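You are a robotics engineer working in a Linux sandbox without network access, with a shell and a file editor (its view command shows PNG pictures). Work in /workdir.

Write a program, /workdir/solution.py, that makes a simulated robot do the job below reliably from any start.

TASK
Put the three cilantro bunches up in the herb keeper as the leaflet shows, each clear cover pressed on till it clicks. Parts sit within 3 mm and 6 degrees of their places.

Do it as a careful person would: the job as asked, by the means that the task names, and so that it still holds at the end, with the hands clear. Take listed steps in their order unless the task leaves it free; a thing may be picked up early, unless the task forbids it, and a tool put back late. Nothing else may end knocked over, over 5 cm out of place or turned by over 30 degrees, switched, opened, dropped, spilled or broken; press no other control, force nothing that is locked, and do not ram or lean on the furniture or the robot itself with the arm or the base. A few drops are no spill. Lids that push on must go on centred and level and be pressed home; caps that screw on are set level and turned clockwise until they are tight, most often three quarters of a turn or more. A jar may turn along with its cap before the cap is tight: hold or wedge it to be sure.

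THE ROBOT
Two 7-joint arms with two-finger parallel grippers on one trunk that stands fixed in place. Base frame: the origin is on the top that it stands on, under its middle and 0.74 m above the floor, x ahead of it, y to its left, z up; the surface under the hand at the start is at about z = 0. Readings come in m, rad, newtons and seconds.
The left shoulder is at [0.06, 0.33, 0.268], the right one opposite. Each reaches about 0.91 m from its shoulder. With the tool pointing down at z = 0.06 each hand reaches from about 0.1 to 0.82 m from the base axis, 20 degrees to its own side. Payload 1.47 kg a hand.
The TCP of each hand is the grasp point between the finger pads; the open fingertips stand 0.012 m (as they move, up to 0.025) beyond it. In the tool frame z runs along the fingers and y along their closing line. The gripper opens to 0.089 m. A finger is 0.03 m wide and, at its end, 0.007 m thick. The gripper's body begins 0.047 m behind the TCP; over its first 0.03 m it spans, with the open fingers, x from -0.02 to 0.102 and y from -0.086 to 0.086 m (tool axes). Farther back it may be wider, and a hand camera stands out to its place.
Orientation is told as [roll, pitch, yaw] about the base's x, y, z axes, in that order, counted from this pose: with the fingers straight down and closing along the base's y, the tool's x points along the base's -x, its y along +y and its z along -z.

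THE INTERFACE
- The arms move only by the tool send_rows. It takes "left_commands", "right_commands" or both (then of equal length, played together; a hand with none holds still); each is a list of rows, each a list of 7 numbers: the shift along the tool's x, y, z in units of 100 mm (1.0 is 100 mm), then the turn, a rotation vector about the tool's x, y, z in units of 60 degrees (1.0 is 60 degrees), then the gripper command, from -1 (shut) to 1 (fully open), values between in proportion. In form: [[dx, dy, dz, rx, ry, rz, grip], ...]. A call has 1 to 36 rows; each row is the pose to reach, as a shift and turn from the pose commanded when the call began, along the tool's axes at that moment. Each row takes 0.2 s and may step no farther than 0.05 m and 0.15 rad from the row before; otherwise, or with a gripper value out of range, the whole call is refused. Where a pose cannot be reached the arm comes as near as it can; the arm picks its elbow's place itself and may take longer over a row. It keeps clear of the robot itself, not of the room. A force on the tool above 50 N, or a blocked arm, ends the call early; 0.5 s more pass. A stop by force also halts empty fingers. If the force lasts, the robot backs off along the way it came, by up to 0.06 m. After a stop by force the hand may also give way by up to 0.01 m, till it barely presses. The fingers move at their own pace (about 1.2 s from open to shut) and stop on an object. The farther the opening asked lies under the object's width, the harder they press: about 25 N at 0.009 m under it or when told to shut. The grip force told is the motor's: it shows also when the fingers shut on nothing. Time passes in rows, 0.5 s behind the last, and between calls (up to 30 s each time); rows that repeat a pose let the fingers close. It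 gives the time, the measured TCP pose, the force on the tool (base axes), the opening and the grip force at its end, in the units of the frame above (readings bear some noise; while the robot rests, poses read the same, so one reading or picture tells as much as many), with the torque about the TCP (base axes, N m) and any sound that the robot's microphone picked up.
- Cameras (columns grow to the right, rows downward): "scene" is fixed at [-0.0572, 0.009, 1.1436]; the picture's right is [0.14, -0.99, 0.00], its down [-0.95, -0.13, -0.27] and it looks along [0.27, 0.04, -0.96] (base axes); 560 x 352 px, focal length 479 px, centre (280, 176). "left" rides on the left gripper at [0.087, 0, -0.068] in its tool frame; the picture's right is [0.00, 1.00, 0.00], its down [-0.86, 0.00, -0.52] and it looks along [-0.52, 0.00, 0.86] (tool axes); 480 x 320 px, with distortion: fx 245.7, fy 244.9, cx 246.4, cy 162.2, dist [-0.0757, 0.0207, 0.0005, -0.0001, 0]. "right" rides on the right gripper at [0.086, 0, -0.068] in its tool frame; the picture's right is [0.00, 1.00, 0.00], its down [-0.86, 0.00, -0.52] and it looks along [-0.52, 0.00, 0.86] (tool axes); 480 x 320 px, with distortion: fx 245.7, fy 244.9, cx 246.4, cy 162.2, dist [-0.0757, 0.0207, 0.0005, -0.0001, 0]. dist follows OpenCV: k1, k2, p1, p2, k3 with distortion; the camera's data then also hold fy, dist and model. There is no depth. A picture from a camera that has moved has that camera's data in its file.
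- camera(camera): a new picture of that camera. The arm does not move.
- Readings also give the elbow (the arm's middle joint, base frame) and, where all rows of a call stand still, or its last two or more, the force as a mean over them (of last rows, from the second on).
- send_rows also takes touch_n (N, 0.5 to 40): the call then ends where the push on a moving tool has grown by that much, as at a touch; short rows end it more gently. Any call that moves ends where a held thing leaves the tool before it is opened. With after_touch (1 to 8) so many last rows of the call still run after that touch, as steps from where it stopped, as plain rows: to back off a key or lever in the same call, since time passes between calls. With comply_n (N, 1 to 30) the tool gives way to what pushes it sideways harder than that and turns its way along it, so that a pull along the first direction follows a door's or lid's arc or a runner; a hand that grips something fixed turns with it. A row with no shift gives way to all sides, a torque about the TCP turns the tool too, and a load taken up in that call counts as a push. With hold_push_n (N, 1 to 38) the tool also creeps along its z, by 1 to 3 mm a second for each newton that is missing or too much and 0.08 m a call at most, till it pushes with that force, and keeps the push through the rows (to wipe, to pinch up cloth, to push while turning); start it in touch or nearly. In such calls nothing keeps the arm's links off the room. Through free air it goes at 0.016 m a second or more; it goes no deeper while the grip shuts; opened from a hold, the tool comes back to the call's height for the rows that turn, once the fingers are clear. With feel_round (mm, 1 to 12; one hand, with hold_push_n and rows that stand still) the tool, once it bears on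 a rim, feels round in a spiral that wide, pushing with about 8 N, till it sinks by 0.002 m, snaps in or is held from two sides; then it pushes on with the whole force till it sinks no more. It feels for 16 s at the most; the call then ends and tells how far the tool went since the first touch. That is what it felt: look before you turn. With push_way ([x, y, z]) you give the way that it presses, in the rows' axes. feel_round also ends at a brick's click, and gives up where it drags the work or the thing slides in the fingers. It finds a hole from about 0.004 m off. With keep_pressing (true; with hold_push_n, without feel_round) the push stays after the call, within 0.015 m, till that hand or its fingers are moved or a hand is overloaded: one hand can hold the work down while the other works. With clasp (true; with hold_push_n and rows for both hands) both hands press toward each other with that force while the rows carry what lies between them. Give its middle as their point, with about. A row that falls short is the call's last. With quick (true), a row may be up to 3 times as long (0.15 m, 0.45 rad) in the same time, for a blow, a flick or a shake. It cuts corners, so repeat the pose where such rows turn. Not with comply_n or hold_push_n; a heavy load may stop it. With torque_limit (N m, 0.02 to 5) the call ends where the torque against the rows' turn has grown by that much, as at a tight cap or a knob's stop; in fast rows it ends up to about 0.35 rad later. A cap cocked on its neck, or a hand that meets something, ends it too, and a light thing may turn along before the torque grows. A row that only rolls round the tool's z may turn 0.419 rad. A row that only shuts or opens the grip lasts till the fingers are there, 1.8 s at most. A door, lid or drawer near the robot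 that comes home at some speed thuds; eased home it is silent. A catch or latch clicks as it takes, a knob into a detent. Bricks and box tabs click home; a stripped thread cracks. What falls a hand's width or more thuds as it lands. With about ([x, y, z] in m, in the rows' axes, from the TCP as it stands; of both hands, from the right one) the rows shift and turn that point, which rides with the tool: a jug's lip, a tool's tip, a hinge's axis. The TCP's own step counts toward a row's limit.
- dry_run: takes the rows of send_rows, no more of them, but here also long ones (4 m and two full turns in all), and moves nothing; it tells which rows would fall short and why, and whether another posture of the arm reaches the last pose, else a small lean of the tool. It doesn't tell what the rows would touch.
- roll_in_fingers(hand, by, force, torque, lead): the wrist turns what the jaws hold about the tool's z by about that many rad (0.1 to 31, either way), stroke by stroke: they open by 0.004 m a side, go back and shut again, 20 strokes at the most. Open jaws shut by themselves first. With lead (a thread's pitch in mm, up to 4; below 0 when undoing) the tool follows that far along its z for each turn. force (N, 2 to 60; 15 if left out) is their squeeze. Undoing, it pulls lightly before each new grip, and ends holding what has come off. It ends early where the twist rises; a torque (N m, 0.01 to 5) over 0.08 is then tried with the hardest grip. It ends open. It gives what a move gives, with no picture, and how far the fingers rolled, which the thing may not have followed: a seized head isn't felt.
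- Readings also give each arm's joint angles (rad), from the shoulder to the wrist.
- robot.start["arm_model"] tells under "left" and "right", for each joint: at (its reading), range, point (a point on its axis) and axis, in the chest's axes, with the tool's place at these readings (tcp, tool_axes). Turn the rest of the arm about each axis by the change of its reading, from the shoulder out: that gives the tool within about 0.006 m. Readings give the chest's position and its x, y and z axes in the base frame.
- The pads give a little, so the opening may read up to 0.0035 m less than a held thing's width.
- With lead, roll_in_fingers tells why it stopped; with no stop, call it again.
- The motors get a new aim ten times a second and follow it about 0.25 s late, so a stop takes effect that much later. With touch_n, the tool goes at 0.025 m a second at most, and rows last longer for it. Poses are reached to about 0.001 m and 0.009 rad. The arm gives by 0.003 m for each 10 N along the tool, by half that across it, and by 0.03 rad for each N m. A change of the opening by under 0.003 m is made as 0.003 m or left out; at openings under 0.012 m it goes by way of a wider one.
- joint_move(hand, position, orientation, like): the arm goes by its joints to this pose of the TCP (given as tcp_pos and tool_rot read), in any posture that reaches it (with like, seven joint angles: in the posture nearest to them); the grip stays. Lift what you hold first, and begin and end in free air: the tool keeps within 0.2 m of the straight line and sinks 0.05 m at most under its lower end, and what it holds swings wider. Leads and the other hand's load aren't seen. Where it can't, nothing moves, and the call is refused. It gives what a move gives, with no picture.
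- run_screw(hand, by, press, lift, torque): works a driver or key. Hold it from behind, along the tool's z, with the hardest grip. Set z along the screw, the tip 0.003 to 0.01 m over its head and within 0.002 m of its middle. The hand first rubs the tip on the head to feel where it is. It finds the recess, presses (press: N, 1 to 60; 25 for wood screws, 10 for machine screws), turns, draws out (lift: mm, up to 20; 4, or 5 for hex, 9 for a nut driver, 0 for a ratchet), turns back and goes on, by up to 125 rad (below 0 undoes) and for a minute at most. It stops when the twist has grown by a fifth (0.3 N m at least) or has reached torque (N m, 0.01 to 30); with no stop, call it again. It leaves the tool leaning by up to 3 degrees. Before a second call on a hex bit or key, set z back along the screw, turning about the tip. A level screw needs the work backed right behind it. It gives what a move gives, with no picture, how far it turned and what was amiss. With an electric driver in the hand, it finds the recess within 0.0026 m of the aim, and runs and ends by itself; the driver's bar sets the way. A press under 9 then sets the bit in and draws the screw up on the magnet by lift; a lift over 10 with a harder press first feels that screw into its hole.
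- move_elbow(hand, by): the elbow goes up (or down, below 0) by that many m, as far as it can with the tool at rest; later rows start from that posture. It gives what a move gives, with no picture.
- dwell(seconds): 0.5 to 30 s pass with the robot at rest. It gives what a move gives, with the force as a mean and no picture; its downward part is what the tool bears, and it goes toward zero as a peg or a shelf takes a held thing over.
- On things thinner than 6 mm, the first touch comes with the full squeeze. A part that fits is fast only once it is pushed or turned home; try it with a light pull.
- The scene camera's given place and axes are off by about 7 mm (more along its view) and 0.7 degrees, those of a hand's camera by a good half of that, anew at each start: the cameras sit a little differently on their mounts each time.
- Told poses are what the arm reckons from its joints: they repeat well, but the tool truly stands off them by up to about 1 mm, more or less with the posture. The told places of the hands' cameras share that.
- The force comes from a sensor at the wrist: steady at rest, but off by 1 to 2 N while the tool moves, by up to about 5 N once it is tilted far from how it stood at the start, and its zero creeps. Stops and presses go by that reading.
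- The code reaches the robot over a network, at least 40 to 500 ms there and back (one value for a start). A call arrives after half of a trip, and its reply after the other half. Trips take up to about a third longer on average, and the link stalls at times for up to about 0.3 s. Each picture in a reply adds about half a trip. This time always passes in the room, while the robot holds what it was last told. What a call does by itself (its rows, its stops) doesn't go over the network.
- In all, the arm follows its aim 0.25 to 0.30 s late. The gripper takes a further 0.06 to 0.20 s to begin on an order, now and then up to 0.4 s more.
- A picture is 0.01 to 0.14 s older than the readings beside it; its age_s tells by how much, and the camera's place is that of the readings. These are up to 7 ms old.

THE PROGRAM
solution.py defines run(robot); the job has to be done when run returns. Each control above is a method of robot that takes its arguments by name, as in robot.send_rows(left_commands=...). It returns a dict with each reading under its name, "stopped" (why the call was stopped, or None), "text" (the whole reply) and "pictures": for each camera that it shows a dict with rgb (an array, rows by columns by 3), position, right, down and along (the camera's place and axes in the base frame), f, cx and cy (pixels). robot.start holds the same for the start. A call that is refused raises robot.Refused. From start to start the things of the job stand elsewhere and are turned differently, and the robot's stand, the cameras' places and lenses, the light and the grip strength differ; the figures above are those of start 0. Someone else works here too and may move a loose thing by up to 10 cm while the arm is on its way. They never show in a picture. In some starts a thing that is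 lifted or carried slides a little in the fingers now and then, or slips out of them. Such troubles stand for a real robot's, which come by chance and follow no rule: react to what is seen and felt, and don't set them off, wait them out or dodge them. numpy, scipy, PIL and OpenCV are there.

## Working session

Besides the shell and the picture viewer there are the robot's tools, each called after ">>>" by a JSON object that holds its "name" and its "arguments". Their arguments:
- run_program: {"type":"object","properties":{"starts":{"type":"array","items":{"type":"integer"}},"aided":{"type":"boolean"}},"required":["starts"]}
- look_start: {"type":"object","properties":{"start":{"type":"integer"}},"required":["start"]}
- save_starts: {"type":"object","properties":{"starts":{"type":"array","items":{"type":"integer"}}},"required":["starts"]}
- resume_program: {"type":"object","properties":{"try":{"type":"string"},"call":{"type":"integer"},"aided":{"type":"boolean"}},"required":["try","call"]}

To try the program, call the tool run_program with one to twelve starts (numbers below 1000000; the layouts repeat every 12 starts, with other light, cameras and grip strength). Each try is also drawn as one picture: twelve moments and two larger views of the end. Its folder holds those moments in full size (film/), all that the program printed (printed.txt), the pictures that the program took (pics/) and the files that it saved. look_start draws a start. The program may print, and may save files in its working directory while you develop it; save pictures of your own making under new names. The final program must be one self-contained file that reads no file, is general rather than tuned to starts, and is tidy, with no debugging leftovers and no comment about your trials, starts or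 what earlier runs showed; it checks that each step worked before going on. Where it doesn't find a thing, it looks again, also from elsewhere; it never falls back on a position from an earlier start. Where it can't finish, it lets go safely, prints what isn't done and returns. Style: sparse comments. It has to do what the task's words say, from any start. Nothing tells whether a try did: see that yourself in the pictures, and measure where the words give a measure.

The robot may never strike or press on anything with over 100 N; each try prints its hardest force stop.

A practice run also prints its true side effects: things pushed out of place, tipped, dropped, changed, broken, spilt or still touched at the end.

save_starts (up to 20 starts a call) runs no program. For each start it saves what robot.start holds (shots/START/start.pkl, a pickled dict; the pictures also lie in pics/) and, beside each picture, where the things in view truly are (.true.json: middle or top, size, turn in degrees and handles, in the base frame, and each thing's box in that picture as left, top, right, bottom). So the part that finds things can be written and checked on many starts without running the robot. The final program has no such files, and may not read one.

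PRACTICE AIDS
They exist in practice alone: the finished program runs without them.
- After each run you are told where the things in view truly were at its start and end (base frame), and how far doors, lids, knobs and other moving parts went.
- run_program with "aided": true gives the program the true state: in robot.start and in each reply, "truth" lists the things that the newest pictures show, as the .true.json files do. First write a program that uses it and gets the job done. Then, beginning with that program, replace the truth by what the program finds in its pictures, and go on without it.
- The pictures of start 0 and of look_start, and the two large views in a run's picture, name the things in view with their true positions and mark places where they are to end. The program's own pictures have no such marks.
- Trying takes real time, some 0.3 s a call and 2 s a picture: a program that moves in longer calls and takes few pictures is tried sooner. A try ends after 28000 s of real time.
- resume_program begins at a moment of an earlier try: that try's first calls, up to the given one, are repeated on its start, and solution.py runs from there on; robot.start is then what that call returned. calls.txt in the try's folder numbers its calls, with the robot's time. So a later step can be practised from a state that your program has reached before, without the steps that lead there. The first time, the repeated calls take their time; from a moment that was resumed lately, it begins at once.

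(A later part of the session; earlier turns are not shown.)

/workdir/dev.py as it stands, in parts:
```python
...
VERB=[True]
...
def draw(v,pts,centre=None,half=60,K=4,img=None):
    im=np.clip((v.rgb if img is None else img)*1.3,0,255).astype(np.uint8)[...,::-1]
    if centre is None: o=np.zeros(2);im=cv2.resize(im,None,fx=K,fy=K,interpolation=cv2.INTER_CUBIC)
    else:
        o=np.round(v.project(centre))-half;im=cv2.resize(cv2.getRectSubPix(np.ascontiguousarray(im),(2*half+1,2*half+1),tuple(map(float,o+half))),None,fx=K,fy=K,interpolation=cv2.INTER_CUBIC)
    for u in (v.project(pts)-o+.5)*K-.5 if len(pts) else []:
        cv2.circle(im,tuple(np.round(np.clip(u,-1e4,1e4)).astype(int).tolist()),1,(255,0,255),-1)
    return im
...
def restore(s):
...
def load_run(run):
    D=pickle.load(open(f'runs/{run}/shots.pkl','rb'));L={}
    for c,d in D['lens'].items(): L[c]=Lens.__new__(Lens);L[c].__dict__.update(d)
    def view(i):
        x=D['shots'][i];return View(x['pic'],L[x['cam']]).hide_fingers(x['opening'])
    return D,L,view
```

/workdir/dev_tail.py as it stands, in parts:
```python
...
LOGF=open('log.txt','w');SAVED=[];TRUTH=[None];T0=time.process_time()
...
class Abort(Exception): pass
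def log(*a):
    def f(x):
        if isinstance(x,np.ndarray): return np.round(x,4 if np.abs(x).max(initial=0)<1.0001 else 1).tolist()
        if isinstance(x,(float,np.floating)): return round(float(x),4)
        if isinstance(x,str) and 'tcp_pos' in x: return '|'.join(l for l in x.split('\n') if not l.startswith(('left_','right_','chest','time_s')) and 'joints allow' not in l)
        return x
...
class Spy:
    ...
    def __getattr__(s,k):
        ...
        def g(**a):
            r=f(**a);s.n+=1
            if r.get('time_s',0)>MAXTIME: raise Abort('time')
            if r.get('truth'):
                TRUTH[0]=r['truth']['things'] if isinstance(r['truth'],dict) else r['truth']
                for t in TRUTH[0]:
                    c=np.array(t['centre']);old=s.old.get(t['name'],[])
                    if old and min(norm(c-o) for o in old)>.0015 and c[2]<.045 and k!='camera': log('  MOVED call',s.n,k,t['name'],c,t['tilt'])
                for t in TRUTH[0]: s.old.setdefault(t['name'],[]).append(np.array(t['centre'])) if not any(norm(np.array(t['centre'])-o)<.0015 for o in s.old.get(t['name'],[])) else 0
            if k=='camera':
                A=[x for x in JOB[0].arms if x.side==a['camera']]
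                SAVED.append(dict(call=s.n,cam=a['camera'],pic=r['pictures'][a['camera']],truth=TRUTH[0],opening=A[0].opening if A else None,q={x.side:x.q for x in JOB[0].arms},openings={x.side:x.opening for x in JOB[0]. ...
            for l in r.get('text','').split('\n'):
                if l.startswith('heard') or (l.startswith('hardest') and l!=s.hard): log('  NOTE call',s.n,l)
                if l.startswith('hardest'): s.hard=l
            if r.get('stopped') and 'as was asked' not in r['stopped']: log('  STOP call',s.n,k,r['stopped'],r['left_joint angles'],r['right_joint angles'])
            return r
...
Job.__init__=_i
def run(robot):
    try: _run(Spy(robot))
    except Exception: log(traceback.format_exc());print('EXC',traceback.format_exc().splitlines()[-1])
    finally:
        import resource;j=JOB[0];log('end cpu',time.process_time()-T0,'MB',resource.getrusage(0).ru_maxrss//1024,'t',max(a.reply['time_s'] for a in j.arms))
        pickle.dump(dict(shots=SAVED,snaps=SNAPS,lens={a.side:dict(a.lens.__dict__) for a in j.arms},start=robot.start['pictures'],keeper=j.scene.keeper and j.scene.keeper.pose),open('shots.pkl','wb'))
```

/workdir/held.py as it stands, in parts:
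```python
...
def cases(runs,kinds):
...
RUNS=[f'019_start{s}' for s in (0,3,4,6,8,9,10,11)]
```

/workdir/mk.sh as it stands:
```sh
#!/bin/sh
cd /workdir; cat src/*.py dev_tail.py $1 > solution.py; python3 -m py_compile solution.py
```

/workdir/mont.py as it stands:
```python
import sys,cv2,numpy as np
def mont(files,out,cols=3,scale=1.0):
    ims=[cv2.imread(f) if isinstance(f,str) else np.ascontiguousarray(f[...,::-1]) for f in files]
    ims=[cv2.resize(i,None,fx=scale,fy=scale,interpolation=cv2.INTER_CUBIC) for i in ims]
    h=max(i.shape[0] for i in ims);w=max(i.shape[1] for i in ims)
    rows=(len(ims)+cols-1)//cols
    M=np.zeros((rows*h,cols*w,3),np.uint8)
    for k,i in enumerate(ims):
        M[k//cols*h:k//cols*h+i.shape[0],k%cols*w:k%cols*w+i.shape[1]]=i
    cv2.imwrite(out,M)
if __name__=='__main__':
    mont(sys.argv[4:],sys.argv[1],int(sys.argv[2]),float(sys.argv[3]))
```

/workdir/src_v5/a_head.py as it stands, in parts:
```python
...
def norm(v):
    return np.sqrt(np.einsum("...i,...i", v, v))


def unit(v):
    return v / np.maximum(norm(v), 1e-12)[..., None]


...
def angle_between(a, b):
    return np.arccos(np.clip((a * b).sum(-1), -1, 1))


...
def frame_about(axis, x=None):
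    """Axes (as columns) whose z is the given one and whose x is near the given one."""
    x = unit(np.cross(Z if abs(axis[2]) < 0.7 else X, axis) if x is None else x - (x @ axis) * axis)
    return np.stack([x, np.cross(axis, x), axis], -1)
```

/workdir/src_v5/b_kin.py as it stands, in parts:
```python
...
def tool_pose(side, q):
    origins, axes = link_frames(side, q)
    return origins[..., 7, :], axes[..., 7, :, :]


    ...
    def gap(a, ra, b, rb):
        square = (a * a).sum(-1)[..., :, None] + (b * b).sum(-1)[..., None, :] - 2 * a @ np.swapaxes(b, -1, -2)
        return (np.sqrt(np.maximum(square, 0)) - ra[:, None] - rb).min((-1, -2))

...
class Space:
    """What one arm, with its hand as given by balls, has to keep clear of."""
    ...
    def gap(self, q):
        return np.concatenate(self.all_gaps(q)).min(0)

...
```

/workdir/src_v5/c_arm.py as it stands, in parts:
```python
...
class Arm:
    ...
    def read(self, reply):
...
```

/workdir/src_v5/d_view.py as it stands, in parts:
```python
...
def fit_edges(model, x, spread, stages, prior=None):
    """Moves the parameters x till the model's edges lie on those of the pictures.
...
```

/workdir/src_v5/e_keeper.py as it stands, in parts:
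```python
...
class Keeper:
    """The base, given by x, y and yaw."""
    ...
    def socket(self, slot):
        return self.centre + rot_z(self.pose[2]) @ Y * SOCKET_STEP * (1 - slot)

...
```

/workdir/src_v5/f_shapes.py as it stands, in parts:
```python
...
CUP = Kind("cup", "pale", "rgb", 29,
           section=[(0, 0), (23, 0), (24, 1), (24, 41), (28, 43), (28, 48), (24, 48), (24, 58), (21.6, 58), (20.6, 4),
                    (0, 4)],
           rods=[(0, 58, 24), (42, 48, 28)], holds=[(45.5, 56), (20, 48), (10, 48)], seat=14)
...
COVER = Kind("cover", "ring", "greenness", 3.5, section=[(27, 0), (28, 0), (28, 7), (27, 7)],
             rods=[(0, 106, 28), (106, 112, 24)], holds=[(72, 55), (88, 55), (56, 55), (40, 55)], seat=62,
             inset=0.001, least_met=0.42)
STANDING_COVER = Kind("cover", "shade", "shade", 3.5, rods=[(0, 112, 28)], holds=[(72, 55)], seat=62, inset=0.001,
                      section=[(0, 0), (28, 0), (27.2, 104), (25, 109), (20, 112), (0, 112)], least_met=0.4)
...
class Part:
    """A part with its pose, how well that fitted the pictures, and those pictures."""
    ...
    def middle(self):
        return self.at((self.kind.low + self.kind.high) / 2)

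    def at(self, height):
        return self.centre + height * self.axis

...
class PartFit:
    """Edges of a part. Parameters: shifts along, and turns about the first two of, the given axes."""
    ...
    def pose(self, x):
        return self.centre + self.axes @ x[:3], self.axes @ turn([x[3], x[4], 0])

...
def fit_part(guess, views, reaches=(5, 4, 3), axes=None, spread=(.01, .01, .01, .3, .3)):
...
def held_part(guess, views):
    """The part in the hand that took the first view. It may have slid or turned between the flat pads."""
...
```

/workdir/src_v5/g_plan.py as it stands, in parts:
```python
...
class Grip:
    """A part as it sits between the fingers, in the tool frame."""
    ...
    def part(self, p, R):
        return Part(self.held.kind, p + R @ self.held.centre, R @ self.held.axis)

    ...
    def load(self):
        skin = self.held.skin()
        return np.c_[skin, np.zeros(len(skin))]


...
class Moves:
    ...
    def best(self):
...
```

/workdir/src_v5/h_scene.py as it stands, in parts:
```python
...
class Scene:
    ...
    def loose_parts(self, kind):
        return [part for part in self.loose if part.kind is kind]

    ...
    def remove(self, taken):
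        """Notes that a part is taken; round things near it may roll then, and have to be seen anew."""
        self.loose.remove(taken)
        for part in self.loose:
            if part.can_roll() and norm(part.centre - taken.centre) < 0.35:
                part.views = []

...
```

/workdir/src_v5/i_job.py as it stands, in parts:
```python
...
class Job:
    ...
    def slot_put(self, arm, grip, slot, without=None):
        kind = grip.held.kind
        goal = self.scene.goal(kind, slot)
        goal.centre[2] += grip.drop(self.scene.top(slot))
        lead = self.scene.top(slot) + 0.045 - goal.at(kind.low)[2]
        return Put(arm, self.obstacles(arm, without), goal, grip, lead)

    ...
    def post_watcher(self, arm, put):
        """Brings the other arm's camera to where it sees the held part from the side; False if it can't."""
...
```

```bash
cd /workdir && python3 - <<'E'
s=open('dev_tail.py').read()
s=s.replace("def run(robot):\n    try: _run(Spy(robot))","""import threading,os,faulthandler
def _dog():
    t=time.time();last=(0,t)
    while time.time()-t<3000 and time.time()-last[1]<420:
        time.sleep(5)
        if CALLS[0]!=last[0]: last=(CALLS[0],time.time())
    log('WATCHDOG');faulthandler.dump_traceback(LOGF);os._exit(3)
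CALLS=[0];threading.Thread(target=_dog,daemon=True).start()
JS=[];_js=Arm.joint_step
def _j(s,q):
    q0=s.q.copy();t0=s.reply['time_s'];c0=time.process_time()
    try: _js(s,q)
    finally: JS.append((s.side,q0,q,s.q.copy(),s.reply['time_s'],c0,time.process_time()))
    if np.abs(s.q-q).max()>.25: log('  STRAY',q0,q,s.q)
Arm.joint_step=_j
def run(robot):
    try: _run(Spy(robot))""")
s=s.replace("r=f(**a);s.n+=1","r=f(**a);s.n+=1;CALLS[0]+=1")
s=s.replace("pickle.dump(dict(shots=SAVED,","pickle.dump(dict(js=JS,shots=SAVED,")
open('dev_tail.py','w').write(s)
E
cat > t.py <<'E'
exec(open('sim.py').read())
D,L,view=load_run('029_start143')
j=restore(D['snaps'][1]);VERB[0]=True
a=j.left;a.q=np.array([0.377, 0.995, 1.14, 1.379, 2.241, -1.326, 1.372]);a.p,a.R=tool_pose('left',a.q);a.opening=.0549
a.lens=L['left'];j.right.lens=L['right'];j.right.opening=.0888
a.grip=Grip(Part(CUP,np.array([0,0,.0211]),-Z),.056)
j.scene.loose.remove(min(j.scene.loose_parts(CUP),key=lambda p:norm(p.centre-[.27,.11,.04])))
put=j.slot_put(a,a.grip,1).best();print(put.p,put.R[:,0],a.R[:,0])
r=Space.route
def rr(s,x,y,*k,**kw):
    t=time.time();w=r(s,x,y,*k,**kw);print('route',x,'->',y,time.time()-t)
    for q in w or []: print('   ',q,tool_pose(s.side,q)[0],s.gap(q))
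    return w
Space.route=rr
j.post_watcher(a,put)
E
timeout 200 python3 t.py
```

```text
[ 0.35   -0.0755  0.0641] [-0.9848  0.1736  0.    ] [-0.9857  0.1688  0.0017]
route [-0.449 -0.845  0.183  2.135  0.141  1.841  1.283] -> [-0.8595  0.2779  1.0162  1.9979  0.3001  1.3732  0.8845] 0.016044139862060547
    [-0.8595  0.2779  1.0162  1.9979  0.3001  1.3732  0.8845] [ 0.4539 -0.1881  0.1975] 0.0685042384505445
travel right 1 miss 0.0 t 0
watcher [0.6186, -0.6624, 0.4226] 0.29 across 0.6052 sight 0.0148 behind 1.0
```

```bash
cd /workdir && for s in 121 129; do echo == $s; awk '/^take .* cover/{f=1} f' runs/029_start$s/log.txt | grep -v "pic \|travel\|^loose\|^confirm\|MOVED\|snap [0-9]\|^identify" | cut -c1-230 | grep -B9 -A3 "down again" | head -60; done
```

```text
== 121
held fits 0.4552 0.4552 [0.0, 0.0, 0.0] 0.5399
hold [1.2, -1.9, 0.5] 0.6728
   TRUE held cover [0.351, 0.009, 0.265] tilt 1 est-true [0.6, -1.7, -0.6] 0.7
base from here [-0.9, 1.9, 2.8, 0.7] 0.7413
lean [0.0846, 0.0183, 0.9962] 0.6623 0.0172
   TRUE leaning bunch [0.354, 0.011, 0.09] tilt 6 est-true [-0.2, -0.6, -0.1] 5.0
down [-0.0, 0.4, 19.4] [-0.6, 0.9, 1.7]
  STOP call 357 send_rows stopped in row 3 (right hand): it sank and bears again, or is held from two sides; the commanded pose is now the measured one [-0.979, 0.267, 1.122, 2.063, 0.698, 1.436, -0.897] [-0.459, 1.246, 1.55, 1.79
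push 8 {'feel_round': 4} [0.3539, 0.0056, 0.1572] [-0.9, 0.7, 2.5] the right tool went since the first touch: [0.0018, -0.0028, -0.0187]|stopped in row 3 (right hand): it sank and bears again, or is held from two sides; the comman
down again [2.1, -3.0, 0.8] [-0.7, 0.8, 2.3]
push 13 {} [0.354, 0.0058, 0.1568] [-0.6, 0.3, 11.6] 
push 20 {} [0.354, 0.0059, 0.1563] [-1.2, 0.1, 19.0] 
top cover [0.7, -0.0, 1.2]
--
watcher [0.6186, 0.6624, 0.4226] 0.23 across 0.8372 sight 0.0302 behind 0.0368
held fits 0.5227 0.5227 [0.0, 0.0, 0.0] 0.5358
hold [-0.6, -1.3, -0.4] 0.8736
   TRUE held cover [0.349, -0.075, 0.263] tilt 2 est-true [0.0, -1.6, 0.0] 0.8
base from here [-0.4, 2.1, 2.8, 1.3] 0.7409
lean [-0.0653, 0.1019, 0.9926] 0.6791 -0.14
   TRUE leaning bunch [0.347, -0.071, 0.09] tilt 7 est-true [0.9, -0.5, -0.3] 7.0
down [-0.1, 0.4, 19.6] [-0.4, 0.0, 2.0]
push 8 {'feel_round': 4} [0.3587, -0.0733, 0.1763] [-0.5, 0.6, 7.7] the right tool went since the first touch: [0.0, 0.0004, -0.0004]
down again [-0.1, 0.6, 19.2] [-0.7, 0.5, 2.6]
put 1 0.5178 [-0.3542, 0.623, -0.6974] [0.3529, -0.6015, -0.7167]
watcher [0.7744, 0.4709, 0.4226] 0.23 across 0.9997 sight 0.04 behind 0.0513
held fits 0.4526 0.4526 [-0.0, -0.0, 0.0] 0.4782
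== 129
watcher [0.6186, 0.6624, 0.4226] 0.23 across 0.8376 sight 0.03 behind 0.0373
held fits 0.3821 0.3844 [0.1952, 0.0583, -0.0689] 0.3676
hold [-1.1, -0.7, 0.7] 3.9381
   TRUE held cover [0.35, -0.073, 0.263] tilt 0 est-true [-4.0, 0.0, 0.2] 4.0
base from here [-0.2, -0.2, -0.3, 1.0] 0.6773
lean [-0.101, 0.0624, 0.9929] 0.6683 -0.025
   TRUE leaning bunch [0.347, -0.072, 0.09] tilt 7 est-true [-0.3, 0.6, -0.3] 6.8
down [0.3, 0.9, 20.9] [0.2, -0.6, 0.7]
push 8 {'feel_round': 4} [0.3661, -0.0769, 0.1569] [-0.1, -1.1, 5.7] the right tool went since the first touch: [0.0008, -0.0014, -0.0004]
down again [1.3, -0.5, 20.6] [0.3, -0.5, 1.1]
TROUBLE there is no way to the keeper with the cover None
lay down [0.3275, -0.41, 0.038] [1.0, 0.0, 0.0]
base from here [-0.6128, -0.3475, 0.4325, -0.5881] 0.5651
```

```bash
cd /workdir && cat t11.py held.py | head -70; tail -22 runs/029_start122/log.txt | cut -c1-200
```

```text
exec(open('held.py').read())
VERB[0]=False
def outline_fit(part,views,axes,spread,reaches=(3,2,1.5,1.5)):
    model=PartFit(STANDING_COVER.shape,views,part.centre,axes)
    x,met=fit_edges(model,np.zeros(5),np.array(spread),[('shade',r) for r in reaches]);c,R=model.pose(x)
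    return Part(COVER,c,R[:,2],met,views)
E=[]
for run,pics,g,views,t in cases([f'029_start{s}' for s in (114,118,121,122,127,128,129,143)],['cover']):
    R=views[0].R;a=held_part(g,views) or g
    b=outline_fit(a,views,frame_about(a.axis,R[:,1]),(.0007,.005,.005,.15,.012),(5,4,3,2,1.5,1.5))
    c=outline_fit(g,views,frame_about(g.axis,R[:,1]),(.0007,.005,.005,.15,.012),(5,4,3,2,1.5,1.5))
    print(run[4:],len(views),t['tilt'],'g',err(g,t,R),'| ring',err(a,t,R),'%.2f'%a.met,'| out',err(b,t,R),'%.2f'%b.met,'|',err(c,t,R),'ringdiff',((b.centre-a.centre)*1000).round(1))
    E.append([[norm((p.middle()-t['centre'])[:2])*1000,abs(np.degrees(angle_between(p.axis,Z))-t['tilt'])] for p in (g,a,b,c)])
print(np.sqrt((np.array(E)**2).mean(0)))
exec(open('dev.py').read())
import re
NAMES={'cup':'keeper cup','stem holder':'stem holder','bunch':'cilantro bunch','cover':'clear cover'}
def cases(runs,kinds):
    for run in runs:
        D,L,view=load_run(run);pics=[];grip=None
        for l in open(f'runs/{run}/log.txt'):
            m=re.match(r'take (\w+) ([a-z ]+) \[.*grip (\[.*?\]) (\[.*?\])',l)
            if m: grip=(m[1],Part(KN[m[2]],np.array(eval(m[3])),np.array(eval(m[4]))))
            if l.startswith('put '): pics=[]
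            m=re.match(r'  pic (\d+)',l)
            if m: pics.append(int(m[1]))
            if l.startswith('held fits') and grip:
                side,h=grip;grip=None
                if h.kind.name not in kinds: continue
                x=D['shots'][pics[0]];arms={c:fake_arm(c,x['q'][c],x['openings'][c]) for c in SIDES}
                v0=view(pics[0]);g=Part(h.kind,v0.p+v0.R@h.centre,v0.R@h.axis);views=[]
                j=Job.__new__(Job);j.left,j.right=arms['left'],arms['right']
                for i in pics:
                    x=D['shots'][i];a=arms[x['cam']];a.lens=L[x['cam']];a.picture=lambda x=x:x['pic'];views.append(j.view(a,g.centre))
                T=[t for t in x['truth'] if t['name']==NAMES[h.kind.name]];t=min(T,key=lambda t:norm(g.centre-t['centre']))
                yield run,pics,g,views,t
def err(p,t,R): return '%s t%.1f'%(np.round((p.at((p.kind.low+p.kind.high)/2)-t['centre'])@R*1000,1),np.degrees(angle_between(p.axis,Z)))
RUNS=[f'019_start{s}' for s in (0,3,4,6,8,9,10,11)]
push 34 {} [0.3035, 0.0551, 0.1989] [-3.2, 4.8, 35.1] 
pressed [4.2, -5.1, 0.6]
   TRUE put cover [0.301, -0.024, 0.118] tilt 0 est-true [-0.4, -0.6, -0.3] 0.8
seated cover 0.2575 0.0597 [0.0005, 0.0003, -0.0003] [0.0141, -0.0019, 0.9999]
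travel left 1 miss 0.0263 t 1050.0
travel right 1 miss 0.0482 t 1053.6
top cover [-0.0476, 0.7732, 0.3249]
push 13 {} [0.3001, -0.0233, 0.1984] [-1.3, -1.6, 12.5] 
push 22 {} [0.3014, -0.0225, 0.1984] [-3.0, -2.9, 22.1] 
push 34 {} [0.3028, -0.0221, 0.1984] [-4.6, -4.2, 34.2] 
pressed [3.5, 2.7, 0.1]
   TRUE put cover [0.3, -0.108, 0.118] tilt 0 est-true [0.1, 0.8, 1.2] 2.2
seated cover 0.2448 0.0676 [0.0004, 0.0006, 0.0012] [0.0067, 0.0383, 0.9992]
travel right 1 miss 0.051 t 1073.1
top cover [-0.0514, 0.3732, 0.2249]
push 13 {} [0.3004, -0.1088, 0.1983] [-1.9, -1.7, 12.1] 
push 22 {} [0.3018, -0.1079, 0.1984] [-3.3, -2.6, 21.7] 
push 34 {} [0.303, -0.1069, 0.1986] [-4.8, -4.5, 33.2] 
pressed [3.6, 2.9, 0.3]
slots [4, 4, 4]
travel right 1 miss 0.0056 t 1093.5
end cpu 196.1298 MB 296 t 1095.5
```

```bash
cd /workdir && cat > t.py <<'E'
import re,glob,numpy as np,pickle,json
np.set_printoptions(precision=2,suppress=True,linewidth=170)
rows={}
for d in sorted(glob.glob('runs/029_*')+glob.glob('runs/024_*')+glob.glob('runs/019_*')):
    try: D=pickle.load(open(d+'/shots.pkl','rb'))
    except Exception: continue
    if D['keeper'] is None or not D['snaps']: continue
    T=[t for x in D['shots'] if x['truth'] for t in x['truth'] if 'base' in t['name']]
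    if not T: continue
    b0=(D['snaps'][0]['keeper'][:2]-np.array(T[0]['centre'][:2]))*1000
    L=open(d+'/log.txt').read().split('\n');hold=None
    for i,l in enumerate(L):
        m=re.match(r'put (\d)',l)
        if m: slot=int(m[1])
        m=re.match(r'hold (\[.*?\])',l)
        if m: hold=np.array(eval(m[1]))[:2]
        m=re.match(r'   TRUE held (.*?) \[.*est-true (\[.*?\])',l)
        if m and L[i+1].startswith('base from here'):
            k=re.match(r'base from here (\[.*?\]) (.*)',L[i+1]);s=np.array(eval(k[1]));met=float(k[2])
            sh=(s[:2]+np.array([-s[2]*.085*(1-slot),0]))*(met>.3)
            rows.setdefault(m[1],[]).append(np.r_[np.array(eval(m[2]))[:2],hold,sh,b0])
for k,r in rows.items():
    r=np.array(r);e,h,s,b=r[:,:2],r[:,2:4],r[:,4:6],r[:,6:8]
    f=lambda x:'%.2f/%.1f'%(np.sqrt((x**2).sum(1).mean()),np.percentile(np.hypot(*x.T),90))
    print(k,len(r),'base0',f(b),'shift',f(s))
    for wh in (0,.5,.75,1): print('   hold x',wh,[ (ws,f(e-(1-wh)*h-b-ws*s)) for ws in (0,.5,1)])
E
timeout 250 python3 t.py
```

```text
cup 69 base0 0.95/1.4 shift 0.86/1.3
   hold x 0 [(0, '1.21/1.8'), (0.5, '1.10/1.8'), (1, '1.15/1.7')]
   hold x 0.5 [(0, '1.00/1.5'), (0.5, '0.79/1.1'), (1, '0.79/1.2')]
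   hold x 0.75 [(0, '1.03/1.7'), (0.5, '0.79/1.2'), (1, '0.75/1.1')]
   hold x 1 [(0, '1.14/1.7'), (0.5, '0.90/1.4'), (1, '0.83/1.3')]
stem holder 69 base0 0.95/1.4 shift 0.98/1.6
   hold x 0 [(0, '1.27/1.8'), (0.5, '1.23/1.7'), (1, '1.38/2.0')]
   hold x 0.5 [(0, '1.02/1.4'), (0.5, '0.95/1.3'), (1, '1.12/1.7')]
   hold x 0.75 [(0, '1.01/1.5'), (0.5, '0.93/1.3'), (1, '1.09/1.8')]
   hold x 1 [(0, '1.08/1.6'), (0.5, '1.00/1.4'), (1, '1.14/1.9')]
bunch 74 base0 0.90/1.4 shift 1.04/1.6
   hold x 0 [(0, '2.36/3.8'), (0.5, '2.36/4.0'), (1, '2.47/4.2')]
   hold x 0.5 [(0, '2.40/3.9'), (0.5, '2.40/4.2'), (1, '2.50/4.4')]
   hold x 0.75 [(0, '2.53/4.0'), (0.5, '2.52/4.2'), (1, '2.62/4.3')]
   hold x 1 [(0, '2.72/4.3'), (0.5, '2.71/4.3'), (1, '2.79/4.3')]
cover 65 base0 0.93/1.4 shift 1.10/1.9
   hold x 0 [(0, '2.39/4.1'), (0.5, '2.37/4.1'), (1, '2.48/3.6')]
   hold x 0.5 [(0, '2.05/3.4'), (0.5, '2.03/3.2'), (1, '2.15/3.3')]
   hold x 0.75 [(0, '1.98/2.8'), (0.5, '1.96/2.7'), (1, '2.09/2.9')]
   hold x 1 [(0, '2.00/2.8'), (0.5, '1.98/2.9'), (1, '2.11/3.0')]
```

```bash
cd /workdir && cat > t.py <<'E'
exec(open('held.py').read())
VERB[0]=False
def outline_fit(part,views,axes,spread,reaches=(5,4,3,2,1.5,1.5)):
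    model=PartFit(STANDING_COVER.shape,views,part.centre,axes)
    x,met=fit_edges(model,np.zeros(5),np.array(spread),[('shade',r) for r in reaches]);c,R=model.pose(x)
    return Part(COVER,c,R[:,2],met,views)
E=[]
for run,pics,g,views,t in cases([f'029_start{s}' for s in (114,118,121,122,127,128,129,143)]+RUNS,['cover']):
    R=views[0].R;ax=frame_about(g.axis,R[:,1]);a=held_part(g,views) or g
    P=[g,a]+[fit_part(g,views,axes=ax,spread=s) for s in ((.0007,.005,.005,.02,.006),(.0004,.002,.002,.008,.003),(.0003,.001,.001,.004,.002))]
    o=outline_fit(g,views,ax,(.0007,.005,.005,.15,.012));P.append(o)
    for r in (a,P[3]): P.append(Part(COVER,r.centre,unit(o.at(.09)-r.centre)))
    E.append([[norm((p.middle()-t['centre'])[:2])*1000,abs(np.degrees(angle_between(p.axis,Z))-t['tilt']),p.met] for p in P])
E=np.array(E);print(len(E));print(np.sqrt((E**2).mean(0)).T);print(np.median(E,0).T);print(E.max(0).T)
E
timeout 280 python3 t.py
```

```text
48
[[1.8269 2.1254 1.8134 1.5776 1.3855 1.7048 1.612  1.6247]
 [0.9081 1.1883 0.787  0.8202 0.8771 0.9473 1.0127 0.8982]
 [1.     0.5255 0.4636 0.4435 0.4321 0.51   1.     1.    ]]
[[1.4589 1.7398 1.5183 1.3588 1.2315 1.3762 1.2891 1.3685]
 [0.8038 0.7132 0.5257 0.6095 0.7016 0.5708 0.5748 0.5604]
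 [1.     0.4842 0.4689 0.4571 0.4321 0.5027 1.     1.    ]]
[[4.1095 4.0659 4.2671 3.3493 2.5244 3.5943 3.0626 3.1094]
 [1.9437 3.3588 1.9029 1.9134 1.9341 2.6022 2.6967 2.1836]
 [1.     1.     0.6424 0.6181 0.6083 0.6102 1.     1.    ]]
```

```bash
cd /workdir && cat > t.py <<'E'
exec(open('dev.py').read())
import re
VERB[0]=False
def outline_fit(part,views,spread=(.002,.002,.002,.02,.02),reaches=(3,2,1.5)):
    model=PartFit(STANDING_COVER.shape,views,part.centre,frame_about(part.axis))
    x,met=fit_edges(model,np.zeros(5),np.array(spread),[('shade',r) for r in reaches]);c,R=model.pose(x)
    return Part(COVER,c,R[:,2],met,views)
ims=[]
for s in (114,118,121,122,127,128,129,143):
    run=f'029_start{s}';D,L,view=load_run(run);n=len(D['shots']);K=Keeper(D['keeper'])
    V=[view(i) for i in range(n-3,n)]
    out=[]
    for slot in range(3):
        g=Part(COVER,K.socket(slot)+COVER.seat*Z,Z);o=outline_fit(g,V)
        lo=outline_fit(Part(COVER,g.centre+.02*Z,Z),V)
        out.append('%.2f/%.2f'%(o.met,lo.met))
    # bunch only
    Ls=open(f'runs/{run}/log.txt').read().split('\n');neg=[];pics=[]
    for l in Ls:
        m=re.match(r'  pic (\d+)',l)
        if m: pics.append(int(m[1]))
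        m=re.match(r'put (\d)',l)
        if m: slot=int(m[1])
        if 'TRUE leaning' in l: neg.append('%.2f'%outline_fit(Part(COVER,K.socket(slot)+COVER.seat*Z,Z),[view(pics[-1])]).met)
    print(s,out,neg);ims.append(draw(V[0],[],K.centre+.1*Z,110,2))
cv2.imwrite('v/a.png',np.vstack([np.hstack(ims[:4]),np.hstack(ims[4:])]))
E
timeout 200 python3 t.py
```

```text
114 ['0.61/0.40', '0.53/0.38', '0.49/0.38'] ['0.21', '0.17', '0.21']
118 ['0.65/0.46', '0.54/0.40', '0.53/0.38'] ['0.29', '0.16', '0.22']
121 ['0.59/0.36', '0.59/0.38', '0.64/0.45'] ['0.09', '0.16', '0.18', '0.19']
122 ['0.54/0.37', '0.55/0.41', '0.63/0.46'] ['0.28', '0.29', '0.26']
127 ['0.59/0.39', '0.61/0.40', '0.68/0.38'] ['0.29', '0.26', '0.29']
128 ['0.68/0.39', '0.57/0.39', '0.49/0.34'] ['0.11', '0.25', '0.27']
129 ['0.48/0.38', '0.41/0.23', '0.41/0.27'] ['0.28', '0.19', '0.18', '0.20']
143 ['0.34/0.22', '0.48/0.39', '0.69/0.34'] ['0.23', '0.26', '0.17']
```

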